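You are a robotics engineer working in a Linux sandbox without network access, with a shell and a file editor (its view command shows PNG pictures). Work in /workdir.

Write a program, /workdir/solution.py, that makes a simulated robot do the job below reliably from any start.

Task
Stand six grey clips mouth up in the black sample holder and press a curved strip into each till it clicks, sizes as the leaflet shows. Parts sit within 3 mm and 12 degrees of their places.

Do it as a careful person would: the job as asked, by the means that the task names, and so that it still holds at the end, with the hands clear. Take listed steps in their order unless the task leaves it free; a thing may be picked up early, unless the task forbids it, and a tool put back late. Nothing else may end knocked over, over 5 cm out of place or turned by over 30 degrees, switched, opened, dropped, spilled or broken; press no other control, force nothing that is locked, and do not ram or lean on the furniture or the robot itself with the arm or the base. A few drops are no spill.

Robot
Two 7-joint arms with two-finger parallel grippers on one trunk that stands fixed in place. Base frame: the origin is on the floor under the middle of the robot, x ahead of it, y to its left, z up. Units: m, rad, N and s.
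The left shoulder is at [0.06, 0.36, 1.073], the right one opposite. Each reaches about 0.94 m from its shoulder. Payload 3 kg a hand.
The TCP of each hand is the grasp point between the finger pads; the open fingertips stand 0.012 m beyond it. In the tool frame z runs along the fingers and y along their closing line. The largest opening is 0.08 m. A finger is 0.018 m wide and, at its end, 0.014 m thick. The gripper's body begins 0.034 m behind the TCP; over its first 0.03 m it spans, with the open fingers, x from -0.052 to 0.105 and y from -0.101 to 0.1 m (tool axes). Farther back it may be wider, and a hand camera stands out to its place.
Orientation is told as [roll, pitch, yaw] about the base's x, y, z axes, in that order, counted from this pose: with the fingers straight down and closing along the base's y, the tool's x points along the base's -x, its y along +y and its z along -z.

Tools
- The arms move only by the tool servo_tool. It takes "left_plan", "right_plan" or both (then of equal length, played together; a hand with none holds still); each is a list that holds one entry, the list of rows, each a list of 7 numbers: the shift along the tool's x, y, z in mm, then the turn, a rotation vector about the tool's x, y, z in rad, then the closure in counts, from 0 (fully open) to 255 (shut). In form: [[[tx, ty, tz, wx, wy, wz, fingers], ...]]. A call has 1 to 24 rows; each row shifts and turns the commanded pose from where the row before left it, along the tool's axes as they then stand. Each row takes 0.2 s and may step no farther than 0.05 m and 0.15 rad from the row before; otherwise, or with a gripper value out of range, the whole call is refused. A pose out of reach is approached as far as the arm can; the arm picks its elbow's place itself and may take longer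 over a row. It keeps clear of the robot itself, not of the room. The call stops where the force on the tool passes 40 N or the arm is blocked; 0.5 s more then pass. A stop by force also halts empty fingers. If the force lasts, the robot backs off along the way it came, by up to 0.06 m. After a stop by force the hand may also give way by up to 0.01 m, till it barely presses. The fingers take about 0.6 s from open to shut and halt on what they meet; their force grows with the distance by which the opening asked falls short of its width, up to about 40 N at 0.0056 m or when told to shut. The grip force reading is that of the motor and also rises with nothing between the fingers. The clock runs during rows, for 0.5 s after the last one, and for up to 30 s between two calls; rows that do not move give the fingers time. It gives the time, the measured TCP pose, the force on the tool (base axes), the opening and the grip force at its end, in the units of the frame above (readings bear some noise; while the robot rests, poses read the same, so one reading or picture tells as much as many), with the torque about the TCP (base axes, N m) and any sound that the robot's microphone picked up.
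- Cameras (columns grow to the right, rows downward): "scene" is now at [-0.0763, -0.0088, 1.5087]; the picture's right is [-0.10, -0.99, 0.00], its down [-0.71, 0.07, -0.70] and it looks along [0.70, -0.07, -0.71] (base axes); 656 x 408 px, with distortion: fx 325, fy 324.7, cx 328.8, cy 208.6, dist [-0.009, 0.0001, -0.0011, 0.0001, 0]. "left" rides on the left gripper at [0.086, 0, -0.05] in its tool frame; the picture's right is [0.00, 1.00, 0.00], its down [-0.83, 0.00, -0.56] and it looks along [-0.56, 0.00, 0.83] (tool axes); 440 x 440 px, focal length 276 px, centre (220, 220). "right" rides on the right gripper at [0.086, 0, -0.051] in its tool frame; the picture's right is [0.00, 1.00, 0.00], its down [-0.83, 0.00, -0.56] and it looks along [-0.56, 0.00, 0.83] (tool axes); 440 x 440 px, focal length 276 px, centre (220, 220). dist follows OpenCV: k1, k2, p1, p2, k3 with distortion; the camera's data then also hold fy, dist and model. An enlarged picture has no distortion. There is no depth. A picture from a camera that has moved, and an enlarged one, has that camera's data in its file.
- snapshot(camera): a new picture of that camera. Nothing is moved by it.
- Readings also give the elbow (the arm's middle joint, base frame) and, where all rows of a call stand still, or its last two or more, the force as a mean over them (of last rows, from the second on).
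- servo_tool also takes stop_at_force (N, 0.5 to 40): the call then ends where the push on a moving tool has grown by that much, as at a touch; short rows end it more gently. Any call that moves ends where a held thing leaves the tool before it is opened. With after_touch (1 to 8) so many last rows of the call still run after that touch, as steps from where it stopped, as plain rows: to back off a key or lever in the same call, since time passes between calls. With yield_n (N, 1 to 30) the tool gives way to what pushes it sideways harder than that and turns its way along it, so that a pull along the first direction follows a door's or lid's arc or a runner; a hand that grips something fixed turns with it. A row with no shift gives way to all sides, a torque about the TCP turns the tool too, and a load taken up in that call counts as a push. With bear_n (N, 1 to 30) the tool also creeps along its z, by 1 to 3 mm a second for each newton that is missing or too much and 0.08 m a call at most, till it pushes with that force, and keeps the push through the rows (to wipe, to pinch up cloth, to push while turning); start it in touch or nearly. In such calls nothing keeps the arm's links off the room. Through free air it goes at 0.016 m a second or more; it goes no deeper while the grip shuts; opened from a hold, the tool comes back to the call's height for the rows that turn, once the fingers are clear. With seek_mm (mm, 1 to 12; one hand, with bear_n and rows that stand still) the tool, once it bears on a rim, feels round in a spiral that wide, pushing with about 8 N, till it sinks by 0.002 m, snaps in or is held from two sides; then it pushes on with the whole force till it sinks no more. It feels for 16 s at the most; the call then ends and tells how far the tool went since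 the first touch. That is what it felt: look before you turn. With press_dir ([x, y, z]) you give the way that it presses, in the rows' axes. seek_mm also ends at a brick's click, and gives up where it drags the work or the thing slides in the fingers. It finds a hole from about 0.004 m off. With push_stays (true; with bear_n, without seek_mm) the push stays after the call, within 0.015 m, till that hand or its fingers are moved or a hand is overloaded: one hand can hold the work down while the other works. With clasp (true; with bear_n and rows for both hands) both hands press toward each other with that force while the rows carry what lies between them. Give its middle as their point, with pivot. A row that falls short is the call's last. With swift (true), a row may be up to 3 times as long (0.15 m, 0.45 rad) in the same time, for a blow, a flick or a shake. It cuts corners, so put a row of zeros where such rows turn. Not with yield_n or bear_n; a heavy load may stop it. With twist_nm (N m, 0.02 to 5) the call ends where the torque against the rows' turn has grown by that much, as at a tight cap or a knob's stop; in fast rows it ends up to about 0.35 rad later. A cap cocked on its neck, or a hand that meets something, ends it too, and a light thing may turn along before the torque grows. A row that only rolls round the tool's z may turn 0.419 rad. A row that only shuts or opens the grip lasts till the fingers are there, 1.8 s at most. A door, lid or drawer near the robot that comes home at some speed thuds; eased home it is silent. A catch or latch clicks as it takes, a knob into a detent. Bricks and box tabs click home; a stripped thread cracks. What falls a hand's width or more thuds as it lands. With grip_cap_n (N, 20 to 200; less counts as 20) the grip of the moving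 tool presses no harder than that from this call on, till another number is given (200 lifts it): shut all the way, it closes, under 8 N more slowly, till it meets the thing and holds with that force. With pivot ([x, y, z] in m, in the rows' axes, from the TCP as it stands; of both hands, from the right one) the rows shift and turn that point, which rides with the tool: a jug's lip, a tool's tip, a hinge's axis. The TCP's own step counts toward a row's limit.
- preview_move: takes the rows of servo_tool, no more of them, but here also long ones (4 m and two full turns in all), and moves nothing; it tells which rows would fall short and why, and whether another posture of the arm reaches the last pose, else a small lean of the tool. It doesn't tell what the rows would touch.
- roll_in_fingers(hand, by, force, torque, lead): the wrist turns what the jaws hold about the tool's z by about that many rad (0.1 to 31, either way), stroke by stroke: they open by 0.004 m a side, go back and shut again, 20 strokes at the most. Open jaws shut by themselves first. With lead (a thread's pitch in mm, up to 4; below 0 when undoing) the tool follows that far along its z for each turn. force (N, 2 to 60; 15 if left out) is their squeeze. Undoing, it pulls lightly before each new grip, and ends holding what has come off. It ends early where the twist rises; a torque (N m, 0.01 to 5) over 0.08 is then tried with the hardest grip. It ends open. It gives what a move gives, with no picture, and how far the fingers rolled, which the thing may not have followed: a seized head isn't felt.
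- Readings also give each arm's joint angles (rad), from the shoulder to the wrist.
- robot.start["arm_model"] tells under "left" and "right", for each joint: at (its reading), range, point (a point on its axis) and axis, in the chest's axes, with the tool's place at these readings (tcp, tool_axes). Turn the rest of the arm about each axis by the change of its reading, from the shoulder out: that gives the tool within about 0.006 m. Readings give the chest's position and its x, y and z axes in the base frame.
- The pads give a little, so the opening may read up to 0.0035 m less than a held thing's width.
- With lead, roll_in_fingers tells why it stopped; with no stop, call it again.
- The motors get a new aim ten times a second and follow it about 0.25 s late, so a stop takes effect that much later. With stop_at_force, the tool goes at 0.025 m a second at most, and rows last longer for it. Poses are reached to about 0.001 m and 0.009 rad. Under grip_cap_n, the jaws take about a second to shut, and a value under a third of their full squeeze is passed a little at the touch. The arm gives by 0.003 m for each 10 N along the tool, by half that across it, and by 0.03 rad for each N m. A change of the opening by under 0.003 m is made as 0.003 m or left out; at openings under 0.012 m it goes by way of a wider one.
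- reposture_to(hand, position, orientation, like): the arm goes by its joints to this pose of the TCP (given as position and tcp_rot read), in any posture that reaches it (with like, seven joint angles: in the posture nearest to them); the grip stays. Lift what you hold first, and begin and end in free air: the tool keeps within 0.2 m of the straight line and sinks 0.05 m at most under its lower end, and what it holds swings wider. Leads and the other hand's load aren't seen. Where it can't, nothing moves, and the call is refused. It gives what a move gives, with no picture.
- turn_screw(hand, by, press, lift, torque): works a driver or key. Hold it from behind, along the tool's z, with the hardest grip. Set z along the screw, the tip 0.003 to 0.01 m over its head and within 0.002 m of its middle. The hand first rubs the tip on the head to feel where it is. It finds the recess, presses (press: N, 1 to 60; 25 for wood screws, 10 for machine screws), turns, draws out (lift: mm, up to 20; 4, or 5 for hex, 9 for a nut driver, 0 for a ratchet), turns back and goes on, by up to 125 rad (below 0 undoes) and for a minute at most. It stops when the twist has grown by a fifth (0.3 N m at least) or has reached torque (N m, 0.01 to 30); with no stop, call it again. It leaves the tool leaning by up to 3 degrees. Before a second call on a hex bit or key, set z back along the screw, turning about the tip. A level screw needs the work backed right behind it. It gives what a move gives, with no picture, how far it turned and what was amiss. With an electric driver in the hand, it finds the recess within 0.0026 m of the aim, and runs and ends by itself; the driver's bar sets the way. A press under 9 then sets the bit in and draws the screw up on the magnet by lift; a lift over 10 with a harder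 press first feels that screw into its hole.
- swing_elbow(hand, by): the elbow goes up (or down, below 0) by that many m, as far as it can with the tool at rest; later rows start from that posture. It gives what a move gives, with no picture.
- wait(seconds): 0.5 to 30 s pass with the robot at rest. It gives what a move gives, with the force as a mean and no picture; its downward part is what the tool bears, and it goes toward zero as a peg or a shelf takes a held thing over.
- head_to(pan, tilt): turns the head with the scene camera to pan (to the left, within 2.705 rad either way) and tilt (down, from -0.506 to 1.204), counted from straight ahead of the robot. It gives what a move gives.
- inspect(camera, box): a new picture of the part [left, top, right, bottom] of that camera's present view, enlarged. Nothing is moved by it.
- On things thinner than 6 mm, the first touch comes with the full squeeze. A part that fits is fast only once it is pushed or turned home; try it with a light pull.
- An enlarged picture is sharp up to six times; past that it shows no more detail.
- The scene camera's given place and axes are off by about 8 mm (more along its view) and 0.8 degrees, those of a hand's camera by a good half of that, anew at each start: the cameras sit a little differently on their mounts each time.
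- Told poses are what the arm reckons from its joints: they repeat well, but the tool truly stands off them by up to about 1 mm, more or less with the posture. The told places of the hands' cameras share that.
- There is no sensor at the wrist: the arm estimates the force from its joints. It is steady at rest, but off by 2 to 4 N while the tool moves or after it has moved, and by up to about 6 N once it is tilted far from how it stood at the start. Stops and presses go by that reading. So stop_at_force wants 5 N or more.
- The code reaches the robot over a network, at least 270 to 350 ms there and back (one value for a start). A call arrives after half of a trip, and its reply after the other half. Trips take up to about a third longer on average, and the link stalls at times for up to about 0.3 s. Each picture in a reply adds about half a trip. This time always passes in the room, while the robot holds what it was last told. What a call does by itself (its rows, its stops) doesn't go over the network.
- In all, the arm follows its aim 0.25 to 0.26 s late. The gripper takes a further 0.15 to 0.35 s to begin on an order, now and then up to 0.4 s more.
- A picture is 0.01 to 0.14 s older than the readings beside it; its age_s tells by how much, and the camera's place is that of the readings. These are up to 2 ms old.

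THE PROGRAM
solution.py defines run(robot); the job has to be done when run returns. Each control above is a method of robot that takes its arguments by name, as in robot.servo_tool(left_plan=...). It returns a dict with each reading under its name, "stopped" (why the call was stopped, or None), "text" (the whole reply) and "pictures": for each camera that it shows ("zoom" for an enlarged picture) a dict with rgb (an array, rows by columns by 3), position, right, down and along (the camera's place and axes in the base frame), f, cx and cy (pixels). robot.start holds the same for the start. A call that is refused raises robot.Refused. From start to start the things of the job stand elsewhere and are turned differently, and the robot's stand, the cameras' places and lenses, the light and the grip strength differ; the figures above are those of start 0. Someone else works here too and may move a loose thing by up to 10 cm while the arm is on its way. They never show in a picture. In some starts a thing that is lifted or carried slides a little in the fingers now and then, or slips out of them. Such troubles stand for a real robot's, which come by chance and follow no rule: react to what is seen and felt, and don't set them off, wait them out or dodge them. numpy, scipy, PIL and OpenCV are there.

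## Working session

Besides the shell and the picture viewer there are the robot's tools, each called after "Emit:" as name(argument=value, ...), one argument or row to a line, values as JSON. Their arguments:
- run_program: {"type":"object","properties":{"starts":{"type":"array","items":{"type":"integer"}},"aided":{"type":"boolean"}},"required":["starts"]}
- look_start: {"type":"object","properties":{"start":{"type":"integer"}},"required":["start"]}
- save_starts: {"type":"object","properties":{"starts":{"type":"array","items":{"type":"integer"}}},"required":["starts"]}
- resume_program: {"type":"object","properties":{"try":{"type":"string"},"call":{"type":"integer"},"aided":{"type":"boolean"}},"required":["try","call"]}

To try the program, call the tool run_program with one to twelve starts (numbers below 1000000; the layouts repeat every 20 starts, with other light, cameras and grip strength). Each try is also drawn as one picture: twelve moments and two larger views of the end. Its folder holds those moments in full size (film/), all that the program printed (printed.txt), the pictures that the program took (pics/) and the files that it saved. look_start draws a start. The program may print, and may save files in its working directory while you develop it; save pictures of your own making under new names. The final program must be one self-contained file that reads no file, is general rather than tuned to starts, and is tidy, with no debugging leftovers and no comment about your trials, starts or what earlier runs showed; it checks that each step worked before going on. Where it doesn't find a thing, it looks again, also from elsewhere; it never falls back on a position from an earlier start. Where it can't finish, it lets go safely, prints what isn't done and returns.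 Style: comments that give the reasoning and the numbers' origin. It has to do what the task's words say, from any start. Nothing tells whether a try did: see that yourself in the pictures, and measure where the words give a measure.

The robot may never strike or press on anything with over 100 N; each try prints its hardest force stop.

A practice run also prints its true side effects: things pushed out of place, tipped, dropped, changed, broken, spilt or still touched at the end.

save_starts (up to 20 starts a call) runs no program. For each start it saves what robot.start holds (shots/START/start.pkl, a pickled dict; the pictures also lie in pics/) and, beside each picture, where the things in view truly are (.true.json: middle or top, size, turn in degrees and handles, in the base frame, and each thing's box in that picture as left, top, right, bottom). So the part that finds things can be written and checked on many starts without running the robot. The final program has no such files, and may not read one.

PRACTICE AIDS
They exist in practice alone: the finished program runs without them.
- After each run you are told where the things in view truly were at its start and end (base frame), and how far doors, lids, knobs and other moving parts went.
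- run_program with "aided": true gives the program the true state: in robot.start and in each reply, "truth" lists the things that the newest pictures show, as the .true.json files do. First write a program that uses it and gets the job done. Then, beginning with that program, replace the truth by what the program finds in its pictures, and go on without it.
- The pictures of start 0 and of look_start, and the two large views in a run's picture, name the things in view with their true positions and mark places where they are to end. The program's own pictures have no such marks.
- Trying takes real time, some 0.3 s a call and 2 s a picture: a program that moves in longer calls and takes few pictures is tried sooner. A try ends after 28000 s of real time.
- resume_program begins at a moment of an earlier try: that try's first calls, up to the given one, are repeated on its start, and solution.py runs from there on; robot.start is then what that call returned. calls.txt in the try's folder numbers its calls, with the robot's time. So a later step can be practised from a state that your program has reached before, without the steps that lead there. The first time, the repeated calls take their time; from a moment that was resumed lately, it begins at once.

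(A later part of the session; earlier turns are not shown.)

```bash
cd /workdir; cat src/i_*.py; cat dev/dbg.py dev/wrap.py dev/off.py dev/res.py dev/x_drop.py dev/x_moving.py
```

```text
# ---------------------------------------------------------------------------
# The job
# ---------------------------------------------------------------------------

# The leaflet's order: all clips from left to right, then two short, two medium and two long strips.
STEPS = [(CLIP, index) for index in range(6)] + [(STRIPS[index // 2], index) for index in range(6)]
MOST_PUSH = 38.0                    # N; the arm stops itself at 40
MOST_MOVES, MOST_FAILURES = 30, 11  # for one step; a part that has fallen badly takes four moves, and may fall again


def mouth_down(picture, frame):
    """Whether the clip at this frame is the other way up. While a clip lies flat, its two ends look alike."""
    as_known, turned_over = (evidence(edge_hits(CLIP, fit(CLIP, each, [picture], np.ones(6), (3, 2, 2)), [picture]))
                             for each in (frame, turned(frame, CLIP.middle, (0, 180, 0))))
    return turned_over > as_known


class Job:
    def __init__(self, robot):
        self.robot, self.arm = robot, Arm(robot, 'right')
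        self.bench = self.worker = self.planner = None
        self.unsure = True  # whether there may be parts that are not known

    def prepare(self):
        idle = Arm(self.robot, 'left')
        idle.go(np.array([400, 420, max(idle.aim[2], 1050), 0, 0, 0]))  # before its own shoulder, out of the way
        self.bench = find_bench(self.robot, self.arm)
        self.worker, self.planner = Worker(self.arm, self.bench), Planner(self.arm, self.bench)

    def look_at(self, index, height, radius, subjects):
        """A close picture over a socket. It is tied to the socket, which takes out the arm's and camera's errors."""
        socket = self.bench.socket(index)
        picture = self.arm.close_up(apply(socket, height * UP), radius, self.bench.things(subjects))
        blockers = picture.blockers
        picture.blockers = np.vstack([self.arm.fingers, solid_of(self.bench.parts)])
        picture = tied(picture, SOCKET, socket)
        if support(edge_hits(SOCKET, socket, [picture])) < SEEN:
            raise Setback('the socket is not to be seen')
        picture.blockers = blockers
        return picture

    def feel_foot(self, index):
        """Stand the held part on the holder before or behind the socket, to learn how far it reaches below the hand."""
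        bench, worker, part = self.bench, self.worker, self.worker.part
        places = [pose(bench.holder[:3, 0] * x) @ bench.goal(part.shape, index) for x in (-16, 14)]
        place = max(places, key=lambda place: min(worker.gap([stance_of(raised(place, 4) @ worker.grip.tool)]), 1))
        worker.travel(stance_of(raised(place, 12) @ worker.grip.tool))
        if worker.lower(22) > 21:
            raise Setback(f'the {part.shape.name} is not felt in the fingers')
        self.arm.shift(-1.5 * UP)  # the stop has backed off a little
        part.frame = worker.held_frame
        worker.note_held(raised(part.frame, bench.holder[2, 3] - part.bottom))

    def hover(self, index, target, subjects):
        """Bring the held part over its socket and see how it truly sits in the fingers. Gives the picture.

        A picture leaves open where along the line of sight the part is; the height found by touch settles that.
        Between the pads it can only have slid or twisted about the closing line. If it has by much, it is not
        where the picture shows it well, so the whole is done again.
        """
        worker, part = self.worker, self.worker.part
        line, twist = worker.grip.pinch.line, part.shape.twist
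        for _ in range(3):
            self.feel_foot(index)
            worker.travel(stance_of(target @ worker.grip.tool))
            part.frame = worker.held_frame
            bottom = part.bottom
            picture = self.look_at(index, bottom - self.bench.holder[2, 3], 21, [part, *subjects])
            guesses = [pose(x * self.bench.holder[:3, 0]) @ turned(part.frame, worker.grip.tool[:3, 3], angle * line)
                       for x in range(-6, 7, 3) for angle in range(-twist, twist + 1, 5)]
            spread = np.r_[np.full(3, 2.0), 0.4 * (1 - abs(line)) + (0.01 + twist / 5) * abs(line)]
            quality, part.frame = locate(part.shape, guesses, [picture], 4, spread, tries=6)
            if quality < GLIMPSED:
                raise Setback(f'the {part.shape.name} is not seen in the fingers')
            worker.note_held(slid(part.frame, part.frame[:3, 3], picture.eye, bottom - part.bottom))
            if abs(difference(target, part.frame)).max() < 5:
                break
        return picture

    def seen_fitted(self, part, index, picture):
        """Whether the picture shows the part at its goal. Notes where exactly it is.

        The limits are about those of the task. A clip has 1 mm of play in its socket, so under a strip's weight
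        it leans by up to 10 degrees.
        """
        goal = self.bench.goal(part.shape, index)
        quality, frame = locate(part.shape, [goal], [picture], 3, [1, 1, 1, 3, 3, 3])
        part.frame = slid(frame, apply(frame, part.shape.middle), picture.eye, goal[2, 3] - frame[2, 3])
        error = abs(difference(goal, frame))
        return quality > SEEN and error[:3].max() < 3.5 and error[3:].max() < 10

    def leave_fitted(self, index):
        """Let go of the part at its goal. Tells whether it is seen to stay there."""
        part = self.worker.part
        part.frame = self.bench.goal(part.shape, index)
        self.worker.release(25)
        picture = self.look_at(index, min(part.shape.middle[2], 16), min(part.shape.radius + 9, 30), [part])
        return self.seen_fitted(part, index, picture)

    def review(self):
        """Check that the fitted strips stand in their places. One not seen from any side is lost with its clip."""
        bench = self.bench
        doubtful = [part for part in bench.parts if part.shape is not CLIP and part.socket is not None]
        for yaws in ((0, -35), (15, 45)):
            if doubtful:
                matches = read_row(self.worker, bench.holder, [part.frame for part in doubtful], 4, yaws)
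                doubtful = [part for part, match in zip(doubtful, matches)
                            if match.shape is not part.shape or match.support < SEEN]
        bench.parts = [part for part in bench.parts if part.socket not in [strip.socket for strip in doubtful]]

    def stand_clip(self, index):
        """Lower the held clip into its socket. If it stands on the rim instead, feel round for the opening."""
        worker, clip, goal = self.worker, self.worker.part, self.bench.goal(CLIP, index)
        for _ in range(4):
            if mouth_down(self.hover(index, raised(goal, SOCKET_HEIGHT + 4), []), clip.frame):
                raise Setback('the clip is held mouth down')
            tool = raised(goal, SOCKET_HEIGHT + 2) @ worker.grip.tool
            self.arm.go(stance_of(tool))
            worker.align(tool, inverse(worker.grip.tool)[:3, 3], np.array([0.55, 0.55, 1.2]))
            worker.lower(SOCKET_HEIGHT + 8)
            if worker.held_frame[2, 3] - goal[2, 3] > 2:
                self.arm.seek(SEEK_PUSH, 3)
            worker.check_load()
            if worker.held_frame[2, 3] - goal[2, 3] < 2:
                if not self.leave_fitted(index):
                    raise Setback('the clip does not stand as it should')
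                clip.socket = index
                return
        raise Setback('the clip does not go into its socket')

    def enter_clip(self, mouth, roll):
        """Thread the held strip into the mouth (a frame). Tells whether it got down to the catch.

        The slot is only 0.3 mm wider than the strip, less than the arm's scatter. So the strip is rolled, one
        corner dips in and slides up to its guide, and then the other drops in. The clip's slotted face is 4 mm
        taller than the band across its back. The strip is laid against that face, which leads it past the band.
        The steps are (towards the band, along the slot, over the mouth, roll); the catch is 10 mm down.
        """
        worker, arm = self.worker, self.arm

        def tool(x, y, z, angle=0):
            return mouth @ pose([x, y * np.sign(roll), z], turn(x=angle)) @ worker.grip.tool

        def feel(*steps):
            arm.follow([stance_of(tool(*step)) + trim for step in steps], step=1.5, stop_at_force=TOUCH + 2)
            return mouth[2, 3] - worker.held_frame[2, 3]

        start = tool(0.3, 1, 3, roll)
        arm.go(stance_of(start), step=4)
        worker.align(start, inverse(worker.grip.tool)[:3, 3], np.array([0.55, 0.55, 1]))
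        trim = arm.aim - stance_of(start)
        if all(feel((0.3, before, -1.5, roll), (0.3, after, -1.5, roll), (0.3, after, -3.5, roll)) < 1.5
               for before, after in ((1, -1.5), (-1.5, -2.5))):
            return False
        feel((0.3, 0, -3.5), (-1, 0, -3.5))
        if feel((-1, 0, -8)) < 6 and feel((-2, 0, -3.5), (-2, 0, -8)) < 6:
            return False
        return feel((-0.3, 0, -8), (-0.3, 0, -18)) > 9.9

    def press_home(self):
        """Push harder step by step till the click is heard.

        The arm gives sideways under the push, by up to 4 mm. Each step takes that back, to keep the push straight.
        """
        arm, start = self.arm, self.arm.tool[:2, 3]
        for _ in range(16):
            if arm.heard_snap or arm.force[2] > MOST_PUSH or arm.shift([*(start - arm.tool[:2, 3]), -2], step=1.2):
                break
        return arm.heard_snap

    def press_strip(self, index):
        """Thread the held strip into its clip and press it home. If need be, shift it or lead with the other corner."""
        bench, worker = self.bench, self.worker
        strip, clip, socket = worker.part, bench.fitted(index, clip=True), bench.socket(index)
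        for roll, offset in ((7, 0), (7, 0.5), (-7, 0), (-7, -0.5)):
            # From 9 mm over the clip, the strip's end is seen clear of the holder's back edge.
            picture = self.hover(index, raised(socket, CLIP.size[2] + 9), [clip])
            picture.blockers = np.vstack([picture.blockers, strip.solid])
            if not self.seen_fitted(clip, index, picture):
                bench.parts.remove(clip)
                raise Setback('the clip is no longer in its socket')
            mouth = pose(apply(clip.frame, [0, offset, CLIP.size[2]]), socket[:3, :3])
            if self.enter_clip(mouth, roll) and self.press_home():
                strip.socket = index  # it has clicked, so pulling at it again would lift the clip out
                if not self.leave_fitted(index) or not self.undone():
                    self.review()
                return
            worker.check_load()
            self.arm.follow([at_height(self.arm.aim, self.arm.tool[2, 3] + 16)], step=3)
        raise Setback('the strip does not click into its clip')

    def choose(self, shape, goal, failures):
        """(part, grip, place) of the next move. Parts in the way of the row go first, lying ones last.

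        After repeated failures the fingers get more room, where that can be had. If no part can be gripped,
        one is pushed out of its corner, and all are looked for anew.
        """
        bench = self.bench
        row = placed(bench.holder, boxes((-16, 16, -120, 120, 4, 40)))
        parts = sorted(bench.loose(shape), key=lambda part: (part.rest[0], np.linalg.norm(part.middle - goal[:3, 3])))
        parts = [part for part in parts if clearance(part.solid, row) < 0] or parts
        for slack, part in itertools.product(sorted({1.5 * min(failures, 3), 0}, reverse=True), parts):
            if move := self.planner.next_move(part, goal, slack):
                return part, *move
        stances = next(filter(None, map(self.planner.nudge_for, parts)), None)
        bench.parts = [part for part in bench.parts if part not in parts]
        if stances:
            self.worker.nudge(*stances)
        raise Setback(f'no {shape.name} is found that the hand can take')

    def advance(self, shape, index, failures):
        """Move one part a step towards this socket."""
        bench, worker, goal = self.bench, self.worker, self.bench.goal(shape, index)
        if self.unsure or not bench.loose(shape):
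            survey(worker)
            self.unsure = False
        part, grip, place = self.choose(shape, goal, failures)
        try:
            worker.pick(part, grip)
            if place is not goal:
                worker.put(place)
            elif shape is CLIP:
                self.stand_clip(index)
            else:
                self.press_strip(index)
        except (Setback, self.robot.Refused):
            self.let_go()
            if part.socket is None:
                bench.parts.remove(part)
            raise

    def let_go(self):
        """Free the hand. What it holds goes back to its slot or to a free place; failing that, straight down."""
        worker, arm, part = self.worker, self.arm, self.worker.part
        arm.follow([at_height(arm.aim, arm.tool[2, 3] + 15)], step=5)
        if part and arm.opening > SHUT:
            part.frame = worker.held_frame
            with contextlib.suppress(Setback, self.robot.Refused):
                place = self.planner.place_for(part, worker.grip, part.rest[1]) if part.slot is None else part.slot
                if place is not None:
                    worker.put(place)
        if worker.part and arm.opening > SHUT:
            worker.lower(arm.tool[2, 3] - self.bench.height)
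            worker.release()
        worker.part = worker.grip = None
        arm.set_opening(30)

    def undone(self):
        return [(shape, index) for shape, index in STEPS
                if self.bench is None or not self.bench.fitted(index, shape is CLIP)]

    def work(self):
        moves, failures = collections.Counter(), collections.Counter()
        while self.undone() and moves[step := self.undone()[0]] < MOST_MOVES:
            moves[step] += 1
            try:
                self.advance(*step, failures[step])
            except (Setback, self.robot.Refused):
                failures[step] += 1
                self.unsure = True
                if failures[step] > MOST_FAILURES:
                    raise

    def withdraw(self):
        if self.bench:
            self.arm.follow([at_height(self.arm.aim, max(self.arm.aim[2], self.bench.height + 220))])


def run(robot):
    job = Job(robot)
    try:
        job.prepare()
        job.work()
    except (Setback, robot.Refused) as trouble:
        print('Stopped:', trouble)
    job.withdraw()
    for shape, index in job.undone():
        print(f'Not done: the {shape.name} at place {index + 1} from the left.')
import pickle
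LOG=[]
OUT=open('out.txt','w')
np.set_printoptions(suppress=True,linewidth=200,precision=2)
NOW={'t':0,'setbacks':0}
LAST={'q':None}
class Abort(BaseException): pass
MAX_SETBACKS,MAX_TIME=5,2200
def say(*a): print('%6.1f'%NOW['t'],*a,file=OUT,flush=True)
def note(name,**kw): LOG.append(dict(name=name,t=NOW['t'],**kw))
_enlarge=Arm.enlarge
def _enl(self,*a,**k):
    import sys
    p=_enlarge(self,*a,**k); f=sys._getframe(1)
    while f.f_code.co_name in("close_up","<listcomp>","<genexpr>","view","look_at","w"): f=f.f_back
    p.entry=dict(name=f.f_code.co_name,t=NOW['t'],side=self.side,rgb=p.rgb.astype(np.uint8),told=p.told,frame=p.frame,focal=p.focal,centre=p.centre,blockers=p.blockers,drawn=[],tool=self.tool,opening=self.opening,text='',fits=[])
    LOG.append(p.entry); return p
Arm.enlarge=_enl
_read=Arm._read
def _rd(self,reply):
    _read(self,reply); NOW['t']=reply['time']
    if reply.get('stopped'): say('STOP',self.side,self.tool[:3,3],self.force,reply['stopped'][30:95])
    for ln in reply['text'].split('\n'):
        if 'leant' in ln or 'touch' in ln and 'since' not in ln: say('CONTACT',ln,self.stance if hasattr(self,'aim') else '')
    if reply.get('heard'): say('HEARD',reply['heard'])
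    if NOW['t']>MAX_TIME: raise Abort('time')
Arm._read=_rd
_reaches=Arm.reaches
def _rch(self,stances):
    r=_reaches(self,stances)
    if not r: say('unreachable',np.round(stances[-1]))
    return r
Arm.reaches=_rch
def _mark(p,shape,frame,q):
    if hasattr(p,'entry'):
        p.entry['drawn']=p.entry['drawn'][-3:]+[p.outline(shape,frame)[1]]; p.entry['text']+=' %.2f'%q; p.entry['frame']=p.frame
        p.entry['fits'].append((getattr(shape,'name','thing'),frame,p.frame,p.blockers))
_locate=locate
def locate(shape,frames,pictures,*a,**k):
    r=_locate(shape,frames,pictures,*a,**k); LAST['q']=round(float(r[0]),2)
    for p in pictures: _mark(p,shape,r[1],r[0])
    return r
_recognise=recognise
def recognise(shape,frames,pictures,*a,**k):
    r=_recognise(shape,frames,pictures,*a,**k); m=max(r,key=lambda m:m.evidence)
    LAST['q']='%.2f/%.0f rival %.0f n=%d'%(m.support,m.evidence,max([o.evidence for o in r if angle_between(o.frame,m.frame)>30],default=0),len(pictures))
    for p in pictures: _mark(tied(p,shape,m.frame),shape,m.frame,m.support)
    return r
_init=Setback.__init__
def _si(self,*a):
    _init(self,*a); say('SETBACK',*a,'q',LAST['q']); NOW['setbacks']+=1
    if NOW['setbacks']>=MAX_SETBACKS: raise Abort('setbacks')
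Setback.__init__=_si
def save(): pickle.dump(LOG,open('log.pkl','wb'))
def truth(robot):
    T=robot.snapshot(camera='scene').get('truth'); return T['things'] if isinstance(T,dict) else T

_go=Arm.go
def _g(self,*stances,**k):
    try: return _go(self,*stances,**k)
    finally:
        if abs(self.stance-stances[-1]).max()>2.5: say('OFF',self.stance,'want',stances[-1],self.reply[self.side+'_joint angles'],self.opening,self.reply['text'][-200:].replace('\n',' ') if self.reply['stopped'] is None else '')
Arm.go=_g

import functools,traceback,time as _time
def _fmt(p): 
    f=p.frame; return f"{p.shape.name} at {p.middle} up={f[2,:3]} yaw={heading(f[:3,0]):.0f}"
def trace(owner,name,before=None,after=None):
    fn=getattr(owner,name) if owner else globals()[name]
    def w(*a,**k):
        if before: say(name,before(*a,**k))
        t0=_time.process_time(); r=fn(*a,**k)
        if after: say(name,'->',after(r,*a,**k),'(%.1fs)'%(_time.process_time()-t0))
        return r
    if owner: setattr(owner,name,w)
    else: globals()[name]=w
trace(None,'examine',after=lambda r,w,p,s:f"{p} => {_fmt(r) if r else None} q={LAST.get('m')}")
_mp=match_parts
def match_parts(bench,shapes,pictures,spot,leaning):
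    r=_mp(bench,shapes,pictures,spot,leaning)
    if r:
        m=max(r,key=lambda m:m.evidence); LAST['m']='%.2f/%.0f rival %.0f n=%d%s'%(m.support,m.evidence,max([o.evidence for o in r if angle_between(o.frame,m.frame)>30 or o.shape is not m.shape],default=0),len(pictures),' lean'*leaning)
        for p in pictures: _mark(tied(p,m.shape,m.frame),m.shape,m.frame,m.support)
    else: LAST['m']='nothing n=%d'%len(pictures)
    return r
trace(None,'read_row',after=lambda r,*a,**k:[(m.shape.name[0],round(float(m.support),2)) for m in r])
trace(None,'read_rack',after=lambda r,w:[(p.shape.name[0],int(p.middle[1])) for p in w.bench.parts if p.shape is not CLIP])
trace(None,'find_bench',after=lambda B,r,A:f"{B.holder[:3,3]} yaw {B.yaw:.2f} lim {B.limits.ravel()} mount {A.mount}")
trace(None,'grey_patches',after=lambda r,*a:len(r))
trace(Planner,'next_move',after=lambda r,s,p,g,sl:f"{_fmt(p)} slack {sl}: "+(f"w={r[0].pinch.width} pick {stance_of(p.frame@r[0].tool)} to {'GOAL' if r[1] is g else stance_of(r[1]@r[0].tool)}" if r else 'NONE'))
trace(Worker,'pick',after=lambda r,w,p,g:f"q={LAST['q']} {p.middle} w={w.arm.opening:.1f} dev {difference(g.tool,w.grip.tool)} j {w.arm.reply['right_joint angles']}")
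_nh=Worker.note_held
def nh(self,frame):
    import sys
    who=sys._getframe(1).f_code.co_name
    say(who,'moved by',difference(self.held_frame,frame),'free fit',difference(frame,self.part.frame)[:3] if who=='hover' else '','q',LAST['q'],'F',self.arm.force,'w %.1f'%self.arm.opening); _nh(self,frame)
Worker.note_held=nh
trace(Worker,'align',after=lambda r,w,t,p,tol:apply(t,p)-apply(w.arm.tool,p))
trace(Worker,'lower',after=lambda r,w,d,**k:f"{r:.1f}/{d:.1f} F={w.arm.force}"+foot(w))
def foot(w):
    if not w.part: return ''
    p=apply(inverse(w.bench.holder),w.held_frame[:3,3]); p[1]-=ROW[np.argmin(abs(ROW-p[1]))]; return f" foot {p}"
JOB=[]
_sk=Arm.seek
def sk(self,*a):
    w=JOB[-1].worker; a0=self.aim.copy(); _sk(self,*a); t=self.reply['text']; say('SEEK',foot(w),'F',self.force,'stance',self.stance-a0,'|',t[:t.find('time:')].replace('\n',' ')[:400],[k for k in self.reply if not k.startswith(('left','right'))])
    if w.part: self.close_up(w.held_frame[:3,3],14)
Arm.seek=sk
trace(Job,'press_home',after=lambda r,j:f"{r} F={j.arm.force} foot z {j.worker.held_frame[2,3]-j.bench.holder[2,3]:.1f}")
trace(Job,'seen_fitted',after=lambda r,j,p,i,pic:f"{r} {p.shape.name} {i} q={LAST['q']} {difference(j.bench.goal(p.shape,i),p.frame)}")
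_cl=Worker.check_load
def cl(self):
    if self.part and not self.holds(self.grip.pinch): say('opening',self.arm.opening,'for',self.grip.pinch.width)
    _cl(self)
Worker.check_load=cl
trace(Planner,'nudge_for',after=lambda r,s,p:f'{_fmt(p)} {r}')
trace(Worker,'nudge',after=lambda r,w,a,b:w.arm.stance)
_run=run
def run(robot):
    try: _run(robot)
    except Abort as a: say('ABORT',a)
    except Exception: say(traceback.format_exc()); raise
    finally: say('END'); save()

import io,base64
class _P(pickle.Pickler):
    def persistent_id(self,o):
        if isinstance(o,Shape): return ('shape',SHAPES.index(o))
        if o is _P.robot: return ('robot',0)
        if isinstance(o,type) and o.__name__ in ('Job','Arm','Worker','Planner','Bench','Part','Grip','Pinch'): return ('class',o.__name__)
class _U(pickle.Unpickler):
    def persistent_load(self,k): return SHAPES[k[1]] if k[0]=='shape' else _P.robot if k[0]=='robot' else globals()[k[1]]
def dump_state(job):
    _P.robot=job.robot; r=job.arm.reply; job.arm.reply={k:v for k,v in r.items() if k!='pictures'}
    b=io.BytesIO(); _P(b).dump(job); job.arm.reply=r; note('state',state=b.getvalue())
def load_state(robot,data):
    _P.robot=robot; return _U(io.BytesIO(base64.b64decode(data))).load()
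_adv=Job.advance
def adv(self,*a):
    JOB[:]=[self]; dump_state(self); say('== STEP',a[0].name,a[1]); return _adv(self,*a)
Job.advance=adv

_fo=Arm.follow
def fo(self,*a,**k):
    import sys
    r=_fo(self,*a,**k)
    if sys._getframe(1).f_code.co_name=='feel': say('  feel',foot(JOB[-1].worker),'roll %.1f'%self.stance[5],'F',self.force,'STOPPED' if r else '')
    return r
Arm.follow=fo
trace(Job,'enter_clip',after=lambda r,j,m,roll:(r,j.arm.close_up(m[:3,3],14) and ''))
_sh=Arm.shift
def sh(self,*a,**k):
    import sys
    r=_sh(self,*a,**k)
    if sys._getframe(1).f_code.co_name=='press_home': say('  press',foot(JOB[-1].worker),'F',self.force,'pitch %.1f'%self.stance[4],'STOPPED' if r else '')
    return r
Arm.shift=sh
trace(Arm,'swing_elbow',after=lambda r,a,h:(h,a.reply['right_joint angles']))
# offline helpers: exec(open('dev/off.py').read())
import glob,pickle,io,base64,time
for f in sorted(glob.glob('src/[a-z]_*.py')): exec(open(f).read())
np.set_printoptions(precision=2,suppress=True,linewidth=200)
class _U(pickle.Unpickler):
    def persistent_load(self,k): return SHAPES[k[1]] if k[0]=='shape' else None if k[0]=='robot' else globals()[k[1]]
def log(run): return pickle.load(open(f'runs/{run}/log.pkl','rb'))
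def state(L,t): return _U(io.BytesIO(min((l for l in L if l['name']=='state'),key=lambda l:abs(l['t']-t))['state'])).load()
def pic(l):
    p=Picture.__new__(Picture); p.told,p.frame,p.focal,p.centre,p.rgb,p.blockers,p.maps=l["told"],l['frame'],l['focal'],l['centre'],l['rgb'].astype(np.float32),l['blockers'],{}; p.known=NOTHING; return p
# usage: res.py run time [extra files]: builds a solution.py that goes on from the state saved at that time
import sys,pickle,base64,subprocess,re
run,t=sys.argv[1],float(sys.argv[2])
S=min((l for l in pickle.load(open(f'runs/{run}/log.pkl','rb')) if l['name']=='state'),key=lambda l:abs(l['t']-t))
open('/tmp/state.py','w').write(f'''
STATE={base64.b64encode(S['state'])!r}
_jinit=Job.__init__
def _ji(self,robot): self.__dict__.update(load_state(robot,STATE).__dict__); self.worker.__dict__.update(); NOW['t']={S['t']}
Job.__init__=_ji
Job.prepare=lambda self:None
''')
subprocess.run(['./mk.sh','/tmp/state.py',*sys.argv[3:]])
print('state at',S['t'])
L=open(f'runs/{run}/calls.txt').read().split('\n')
for l in L:
    m=re.search(r'([\d.]+) s',l)
    if m and abs(float(m.group(1))-S['t'])<2.5: print(l[:120])

# dev only: make the held part fall once per step, at a share of its first way
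MAX_SETBACKS,MAX_TIME=14,3000
import random
DROPPED=set()
def _truth_line(robot,kind):
    try:
        for t in truth(robot) or []:
            if kind in t['name']: say('   truth',{k:(np.round(np.array(v)*1000,1).tolist() if k in('middle','size','top') else v) for k,v in t.items() if k in('name','middle','size','turn','top')})
    except Exception as e: say('no truth',e)
_tr=Worker.travel
def tr(self,goal):
    job=JOB[-1] if JOB else None
    if self.part and job:
        import sys
        shape,index=job.undone()[0]; key=(shape.name.split()[-1],index); who=sys._getframe(1).f_code.co_name
        if DROPS.get(key)=='hover' and key not in DROPPED:
            if who=='hover': DROPS[key]=random.uniform(0.5,1)
            else: return _tr(self,goal)
        if DROPS.get(key)=='keep' and key not in DROPPED:
            if who=='hover': DROPPED.add(key); raise Setback('injected, still held')
            else: return _tr(self,goal)
        if key in DROPS and key not in DROPPED:
            DROPPED.add(key); legs=self.route(goal); way=subdivided([self.arm.aim,*sum(legs,[])],3,2)
            if isinstance(DROPS[key],tuple):
                x,y,z,yaw,pitch=DROPS[key]; _tr(self,np.r_[self.bench.spot(x,y)+[0,0,z],yaw,pitch,0])
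            else: n=max(1,int(DROPS[key]*(len(way)-1))); self.arm.follow(way[1:n+1:4]+[way[n]])
            say('INJECT drop at',self.held_frame[:3,3]-self.bench.holder[:3,3])
            self.arm.set_opening(self.grip.pinch.width+4); self.arm.set_opening(0)
            raise Setback('injected')
    return _tr(self,goal)
Worker.travel=tr
# dev only: every clip falls once, on the move, somewhere on its first way; ends before the strips
MAX_SETBACKS,MAX_TIME=22,2500
import random,sys
DROPPED=set()
_tr=Worker.travel
def tr(self,goal):
    job=JOB[-1] if JOB else None
    if self.part and job and (key:=job.undone()[0][1]) not in DROPPED:
        DROPPED.add(key); legs=self.route(goal); way=subdivided([self.arm.aim,*legs[0]],3,1e3)
        n=int(random.uniform(0.05,0.9)*(len(way)-1)); self.arm.follow(way[1:n+1:11]+[way[n]])
        say('INJECT drop from',self.held_frame[:3,3]-self.bench.holder[:3,3])
        self.arm.closure=255*(1-(self.grip.pinch.width+5)/80); self.arm.follow([way[-1]]); self.arm.set_opening(0)
        raise Setback('injected')
    return _tr(self,goal)
Worker.travel=tr
_adv2=Job.advance
def adv2(self,shape,*a):
    if shape is not CLIP: self.withdraw(); raise Abort('clips done')
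    return _adv2(self,shape,*a)
Job.advance=adv2
```

```bash
cd /workdir; cat dev/o.sh dev/sum.sh; dev/o.sh 044_start79 190 | head -120
```

```text
#!/bin/sh
grep -v "feel\|  press\|align\|seen_fitted\|hover moved\|force on the tool changed\|enter_clip\|HEARD snap\|lower ->\|grey_patches\|read_rack\|swing_elbow" runs/$1/out.txt | sed 's/  */ /g; s/\[ /[/g; s/\(\.[0-9]\)[0-9]*/\1/g; s/ j \[.*//' | cut -c1-${2:-230}
#!/bin/sh
for d in runs/$1_*; do echo "--- $d $(grep -c 'enter_clip.*True' $d/out.txt)/$(grep -c 'enter_clip' $d/out.txt) entries; snap F: $(grep press_home $d/out.txt | sed 's/.*-> //; s/F=\[.* \([-0-9.]*\) *\] foot z/\1/; s/True //; s/(.*//' | tr '\n' '|')"
grep  "SETBACK\|CONTACT\|ABORT\|HEARD [^s]\|swing_el.*-150\|Traceback\|Error\|NONE\|passed 40" $d/out.txt | cut -c1-170; cat $d/printed.txt; done
 13.2 find_bench -> [609.2 -98.6 748.1] yaw -0.1 lim [-158. -369.5 137.9 190.6] mount [2.7 1.6 7.4 -0.2 0.1 0.0] (0.7s)
 13.2 == STEP clip 0
 21.8 read_row -> [('l', 0.9), ('s', 0.9), ('m', 0.9), ('l', 0.9), ('s', 0.9), ('m', 0.9)] (2.8s)
 41.0 examine -> [611.7 -222.2 745.1] => clip at [611.0 -223.8 751.0] up=[-0.0 1. -0.0] yaw=-43 q=0.8/360 rival 224 n=2 (3.1s)
 60.5 examine -> [568.4 -208.4 745.1] => clip at [568.8 -210.1 742.3] up=[0. -1. 0.] yaw=93 q=0.9/574 rival 531 n=3 (8.9s)
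 72.5 examine -> [577.5 72.7 745.1] => clip at [575.6 68.7 747.0] up=[-0. 0. 1.] yaw=27 q=0.9/353 rival 261 n=2 (3.3s)
 83.5 examine -> [620.5 -322.3 745.1] => clip at [620.8 -322.1 747.0] up=[-0. 0. 1.] yaw=-67 q=0.9/366 rival 331 n=2 (3.6s)
 94.6 examine -> [653.7 -5.5 745.1] => clip at [649.6 -9.7 747.0] up=[-0. -0. 1.] yaw=-139 q=0.8/341 rival 234 n=2 (3.8s)
 105.8 examine -> [523.7 -250.3 745.1] => clip at [524.5 -250.9 747.0] up=[-0. 0. 1.] yaw=-60 q=0.9/359 rival 327 n=2 (4.9s)
 105.8 next_move -> clip at [611.0 -223.8 751.0] up=[-0.0 1. -0.0] yaw=-43 slack 0.0: w=13.9 pick [611.5 -224.5 762.2 -42.9 4.4 1.2] to [515.7 -302.9 753.5 89.8 0. -0. ] (0.3s)
 126.4 pick -> q=0.8 [609.8 -223.8 751.0] w=13.3 dev [-0.2 0. -0.2 0. 0.0 0. ]
 142.1 == STEP clip 0
 142.1 next_move -> clip at [649.6 -9.7 747.0] up=[-0. -0. 1.] yaw=-139 slack 0.0: w=14.4 pick [653.0 -13.6 760.4 -49.3 -8. 0. ] to GOAL (0.1s)
 157.0 pick -> q=0.8 [648.9 -11.0 747.0] w=13.3 dev [-0.6 0. -1.6 0. -0.0 0. ]
 174.5 STOP right [614.5 -9.4 770.2] [0.9 0.1 1.2] it sank and bears again, or is held from two sides; the commande
 174.5 SEEK foot [-1.3 0.2 -0. ] F [0.9 0.1 1.2] stance [-1.3 0.2 -5.3 -0.0 -0.0 0.0] | ['stopped', 'text', 'time', 'the right tool went since the first touch', 'chest position', 'chest axes
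 179.0 == STEP clip 1
 179.0 next_move -> clip at [575.6 68.7 747.0] up=[-0. 0. 1.] yaw=27 slack 0.0: w=14.4 pick [575.6 68.7 760.3 117.3 -0. 0. ] to GOAL (0.0s)
 194.4 pick -> q=0.9 [574.5 71.3 747.0] w=13.7 dev [-0.2 0. -0.4 0. 0.0 0. ]
 216.2 == STEP clip 2
 216.2 next_move -> clip at [524.5 -250.9 747.0] up=[-0. 0. 1.] yaw=-60 slack 0.0: w=14.4 pick [524.5 -250.9 760.3 29.7 -0. 0. ] to GOAL (0.0s)
 227.9 pick -> q=0.8 [525.0 -250.8 747.0] w=13.7 dev [-0.6 0. 0.6 0. 0.1 0. ]
 229.9 STOP right [571.9 -134.6 776.9] [1.3 -0.3 0.2] the held thing left the tool; the commanded pose is now the meas
 229.9 SETBACK the right arm was stopped: stopped in row 5 (right hand): the held thing left the tool; the commanded pose is now the measured one q 0.8
 232.8 == STEP clip 2
 254.8 examine -> [550.9 -194.9 745.1] => clip at [551.4 -196.5 742.3] up=[-0. -1. -0.] yaw=-98 q=0.8/525 rival 489 n=3 (8.8s)
 254.8 next_move -> clip at [620.8 -322.1 747.0] up=[-0. 0. 1.] yaw=-67 slack 1.5: w=14.4 pick [620.8 -322.1 760.3 22.5 -0. 0. ] to GOAL (0.0s)
 272.4 pick -> q=0.8 [621.6 -321.9 747.0] w=13.7 dev [0.1 0. 0.3 0. -0.1 0. ]
 293.3 == STEP clip 3
 293.3 next_move -> clip at [551.4 -196.5 742.3] up=[-0. -1. -0.] yaw=-98 slack 0.0: w=14.4 pick [550.4 -196.3 753.5 -8.1 0. 0. ] to [490. -202.9 753.5 -0.1 -0. -0. ] (0.1s)
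 305.6 pick -> q=0.9 [552.2 -196.9 742.3] w=13.3 dev [0.1 0. -0.2 0. 0.2 0. ]
 317.9 == STEP clip 3
 317.9 next_move -> clip at [568.8 -210.1 742.3] up=[0. -1. 0.] yaw=93 slack 0.0: w=14.4 pick [561.6 -210.6 754.1 183.4 44. -0. ] to [479.3 -152.8 754.3 -0.1 -46. -0. ] (0.1s)
 338.2 pick -> q=0.9 [568.1 -208.6 742.3] w=13.3 dev [0.8 0. -1.1 0. 0.3 0. ]
 348.0 STOP right [492.1 -162.4 850.3] [0.3 0.1 0.4] the held thing left the tool; the commanded pose is now the meas
 348.0 SETBACK the right arm was stopped: stopped in row 4 (right hand): the held thing left the tool; the commanded pose is now the measured one q 0.9
 349.5 HEARD thud, thud
 351.3 == STEP clip 3
 405.8 examine -> [514.6 -291.2 745.1] => None q=nothing n=3 (55.9s)
 405.8 next_move -> clip at [491. -202.9 742.3] up=[0. -1. 0.] yaw=-90 slack 1.5: w=14.4 pick [498.2 -202.9 754.1 -0.1 44. -0. ] to [479.2 -202.8 754.3 -0.1 -46. -0. ] (0.1s)
 448.8 pick -> q=0.9 [490.5 -200.8 742.3] w=13.3 dev [1.6 0. -0.8 0. 0.0 0. ]
 467.1 == STEP clip 3
 467.1 next_move -> clip at [491. -202.9 747.0] up=[0. 0. 1.] yaw=-90 slack 1.5: w=14.4 pick [491. -202.9 760.3 -0.1 0. 0. ] to GOAL (0.0s)
 477.0 pick -> q=0.8 [490.0 -202.5 747.0] w=13.7 dev [-0.0 0. 0.0 0. 0.1 0. ]
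 495.4 STOP right [609.1 -118.5 768.1] [0.2 -0.5 0.5] it sank and bears again, or is held from two sides; the commande
 495.4 SEEK foot [-0.0 -0.4 0.0] F [0.2 -0.5 0.5] stance [-1.0 -0.6 -5.5 -0.3 -0. 0.6] | ['stopped', 'text', 'time', 'the right tool went since the first touch', 'chest position', 'chest axe
 500.1 == STEP clip 4
 500.1 next_move -> clip at [515.7 -302.9 742.3] up=[0. 1. 0.] yaw=90 slack 0.0: w=14.4 pick [522.9 -302.9 754.1 -0.1 44. -0. ] to [505.5 -297.0 754.3 -30.1 -46. -0. ] (0.1s)
 511.6 pick -> q=0.9 [514.3 -298.8 742.3] w=13.3 dev [0.7 0. -0.7 0. 0.1 0. ]
 528.1 == STEP clip 4
 528.1 next_move -> clip at [515.7 -302.9 747.0] up=[0. 0. 1.] yaw=60 slack 0.0: w=14.4 pick [515.7 -302.9 760.3 149.8 0. 0. ] to GOAL (0.0s)
 543.5 pick -> q=0.9 [513.2 -301.2 747.0] w=13.7 dev [1.2 0. -0.0 0. -0.2 0. ]
 563.8 STOP right [611.4 -153.7 768. ] [2. 0. 1.3] it sank and bears again, or is held from two sides; the commande
 563.8 SEEK foot [-1.2 0.3 0.1] F [2. 0. 1.3] stance [-1.1 0.3 -5. 0.2 0.2 0.0] | ['stopped', 'text', 'time', 'the right tool went since the first touch', 'chest position', 'chest axes', 'he
 568.5 == STEP clip 5
 585.1 SETBACK no clip is found that the hand can take q 0.8
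 585.1 == STEP clip 5
 605.3 SETBACK no clip is found that the hand can take q 0.8
 605.3 == STEP clip 5
 625.1 SETBACK no clip is found that the hand can take q 0.8
 625.1 == STEP clip 5
 645.2 SETBACK no clip is found that the hand can take q 0.8
 645.2 == STEP clip 5
 665.1 SETBACK no clip is found that the hand can take q 0.8
 665.1 == STEP clip 5
 685.1 SETBACK no clip is found that the hand can take q 0.8
 685.1 == STEP clip 5
 704.8 SETBACK no clip is found that the hand can take q 0.8
 704.8 == STEP clip 5
 725.4 SETBACK no clip is found that the hand can take q 0.8
 725.4 == STEP clip 5
 745.0 SETBACK no clip is found that the hand can take q 0.8
 745.0 == STEP clip 5
 765.6 SETBACK no clip is found that the hand can take q 0.8
 765.6 ABORT setbacks
 765.6 END
```

```bash
cd /workdir; dev/o.sh 044_start72 190 | tail -50; ls runs | tail -60
```

```text
 814.7 examine -> [611.7 -97.1 745.0] => long strip at [601.8 -85.6 743.7] up=[0. 1. -0.] yaw=143 q=0.9/236 rival 102 n=2 (1.7s)
 814.7 next_move -> long strip at [601.8 -85.6 743.7] up=[0. 1. -0.] yaw=143 slack 4.5: NONE (0.7s)
 814.7 next_move -> long strip at [601.8 -85.6 743.7] up=[0. 1. -0.] yaw=143 slack 0: NONE (0.2s)
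 814.7 nudge_for -> long strip at [601.8 -85.6 743.7] up=[0. 1. -0.] yaw=143 None (0.4s)
 814.7 SETBACK no long strip is found that the hand can take q 0.7/88 rival 0 n=2
 814.7 == STEP long strip 5
 826.0 read_row -> [('s', 0.1), ('m', 0.1), ('s', 0.1), ('m', 0.1), ('s', 0.2), ('s', 0.1)] (2.3s)
 843.1 examine -> [611.2 -99.1 745.0] => long strip at [601.3 -85.8 743.7] up=[0. 1. -0.] yaw=142 q=0.9/235 rival 133 n=2 (1.7s)
 843.1 next_move -> long strip at [601.3 -85.8 743.7] up=[0. 1. -0.] yaw=142 slack 4.5: NONE (0.6s)
 843.1 next_move -> long strip at [601.3 -85.8 743.7] up=[0. 1. -0.] yaw=142 slack 0: NONE (0.3s)
 843.1 nudge_for -> long strip at [601.3 -85.8 743.7] up=[0. 1. -0.] yaw=142 None (0.5s)
 843.1 SETBACK no long strip is found that the hand can take q 0.7/103 rival 0 n=2
 843.1 == STEP long strip 5
 854.5 read_row -> [('s', 0.2), ('s', 0.1), ('s', 0.1), ('s', 0.2), ('s', 0.2), ('s', 0.1)] (2.5s)
 872.1 examine -> [612.4 -91.2 745.0] => long strip at [601.6 -85.5 743.7] up=[0. 1. -0.] yaw=143 q=0.9/219 rival 84 n=2 (2.4s)
 872.1 next_move -> long strip at [601.6 -85.5 743.7] up=[0. 1. -0.] yaw=143 slack 4.5: NONE (0.7s)
 872.1 next_move -> long strip at [601.6 -85.5 743.7] up=[0. 1. -0.] yaw=143 slack 0: NONE (0.3s)
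 872.1 nudge_for -> long strip at [601.6 -85.5 743.7] up=[0. 1. -0.] yaw=143 None (0.5s)
 872.1 SETBACK no long strip is found that the hand can take q 0.6/55 rival 0 n=2
 872.1 == STEP long strip 5
 884.4 read_row -> [('s', 0.2), ('s', 0.1), ('s', 0.1), ('m', 0.2), ('s', 0.2), ('s', 0.2)] (3.5s)
 902.9 examine -> [611.6 -97.5 745.0] => long strip at [601.4 -85.6 743.7] up=[0. 1. -0.] yaw=143 q=0.9/240 rival 75 n=2 (3.6s)
 902.9 next_move -> long strip at [601.4 -85.6 743.7] up=[0. 1. -0.] yaw=143 slack 4.5: NONE (1.4s)
 902.9 next_move -> long strip at [601.4 -85.6 743.7] up=[0. 1. -0.] yaw=143 slack 0: NONE (0.9s)
 902.9 nudge_for -> long strip at [601.4 -85.6 743.7] up=[0. 1. -0.] yaw=143 None (1.0s)
 902.9 SETBACK no long strip is found that the hand can take q 0.6/42 rival 0 n=2
 902.9 == STEP long strip 5
 918.1 read_row -> [('s', 0.2), ('m', 0.1), ('s', 0.1), ('s', 0.1), ('s', 0.2), ('s', 0.2)] (2.7s)
 935.6 examine -> [611.4 -98.5 745.0] => long strip at [601.4 -85.9 743.7] up=[0. 1. -0.] yaw=143 q=0.9/241 rival 98 n=2 (2.6s)
 935.6 next_move -> long strip at [601.4 -85.9 743.7] up=[0. 1. -0.] yaw=143 slack 4.5: NONE (1.0s)
 935.6 next_move -> long strip at [601.4 -85.9 743.7] up=[0. 1. -0.] yaw=143 slack 0: NONE (0.4s)
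 935.6 nudge_for -> long strip at [601.4 -85.9 743.7] up=[0. 1. -0.] yaw=143 None (0.7s)
 935.6 SETBACK no long strip is found that the hand can take q 0.6/80 rival 0 n=2
 935.6 == STEP long strip 5
 948.6 read_row -> [('s', 0.2), ('s', 0.1), ('s', 0.1), ('m', 0.2), ('s', 0.2), ('s', 0.1)] (5.0s)
 968.6 examine -> [612.0 -95.9 745.0] => long strip at [601.2 -86.0 743.7] up=[0. 1. -0.] yaw=143 q=0.9/235 rival 112 n=2 (1.9s)
 968.6 next_move -> long strip at [601.2 -86.0 743.7] up=[0. 1. -0.] yaw=143 slack 4.5: NONE (0.7s)
 968.6 next_move -> long strip at [601.2 -86.0 743.7] up=[0. 1. -0.] yaw=143 slack 0: NONE (0.3s)
 968.6 nudge_for -> long strip at [601.2 -86.0 743.7] up=[0. 1. -0.] yaw=143 None (0.5s)
 968.6 SETBACK no long strip is found that the hand can take q 0.6/81 rival 0 n=2
 968.6 == STEP long strip 5
 980.2 read_row -> [('s', 0.2), ('s', 0.1), ('s', 0.1), ('s', 0.2), ('s', 0.2), ('s', 0.1)] (2.7s)
1018.8 examine -> [535.6 -183.8 745.0] => None q=nothing n=3 (39.6s)
1048.9 examine -> [611.4 -98.7 745.0] => long strip at [601.5 -85.9 743.7] up=[0. 1. -0.] yaw=143 q=0.9/237 rival 140 n=2 (2.1s)
1048.9 next_move -> long strip at [601.5 -85.9 743.7] up=[0. 1. -0.] yaw=143 slack 4.5: NONE (0.7s)
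1048.9 next_move -> long strip at [601.5 -85.9 743.7] up=[0. 1. -0.] yaw=143 slack 0: NONE (0.3s)
1048.9 nudge_for -> long strip at [601.5 -85.9 743.7] up=[0. 1. -0.] yaw=143 None (0.5s)
1048.9 SETBACK no long strip is found that the hand can take q 0.7/85 rival 0 n=2
1048.9 ABORT setbacks
1048.9 END
017_start0
018_start0
019_start1
019_start3
020_start1
020_start3
021_start1
022_start1
023_start1
024_start1
025_start2
025_start4
025_start6
025_start9
026_start9
027_start9
028_start9
029_start14
029_start15
029_start18
029_start19
029_start9
030_start0
030_start3
030_start5
030_start7
030_start8
030_start9
031_start0
032_start0
033_start0
034_start10
034_start11
035_start10
035_start11
036_start11
037_start0
038_start0
039_start0
040_start41
040_start50
040_start52
040_start53
040_start56
040_start57
041_start2
041_start3
041_start4
041_start5
042_start60
042_start62
042_start63
042_start64
042_start72
042_start79
043_start79
044_start62
044_start72
044_start79
044_start99
```

```bash
cd /workdir; ls runs/044_start79 runs/044_start79/film; cat runs/044_start79/printed.txt; grep -n "34[0-9]\.\|33[5-9]\." runs/044_start79/calls.txt | cut -c1-200; cat dev/fk.py | head -60
```

```text
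runs/044_start79:
calls.txt
film
film.png
log.pkl
out.txt
pics
printed.txt
solution.py

runs/044_start79/film:
00_0s.png
01_22s.png
02_61s.png
03_88s.png
04_132s.png
05_165s.png
06_230s.png
07_290s.png
08_437s.png
09_544s.png
10_705s.png
11_770s.png
240:240 336.7 s servo_tool
241:241 338.2 s servo_tool
242:242 338.6 s preview_move
243:243 344.3 s servo_tool
244:244 345.5 s servo_tool
245:245 346.6 s servo_tool
246:246 348.0 s servo_tool
247:247 349.5 s servo_tool
import pickle,glob,numpy as np
from scipy.spatial.transform import Rotation as R
_M=pickle.load(open(sorted(glob.glob('shots/*/start.pkl'))[0],'rb'))['arm_model']['right']
def fk(q,M=_M):
    Rm,t=np.eye(3),np.zeros(3); P=[];A=[]
    for qi,at,p,a in zip(q,M['at'],np.array(M['point']),np.array(M['axis'])):
        P.append(Rm@p+t); A.append(Rm@a)
        r=R.from_rotvec(a*(qi-at)).as_matrix(); t=t+Rm@(p-r@p); Rm=Rm@r
    P.append(Rm@np.array(M['tcp'])+t)
    return (np.array(P)+[0,0,1.073])*1000,np.array(A)
```

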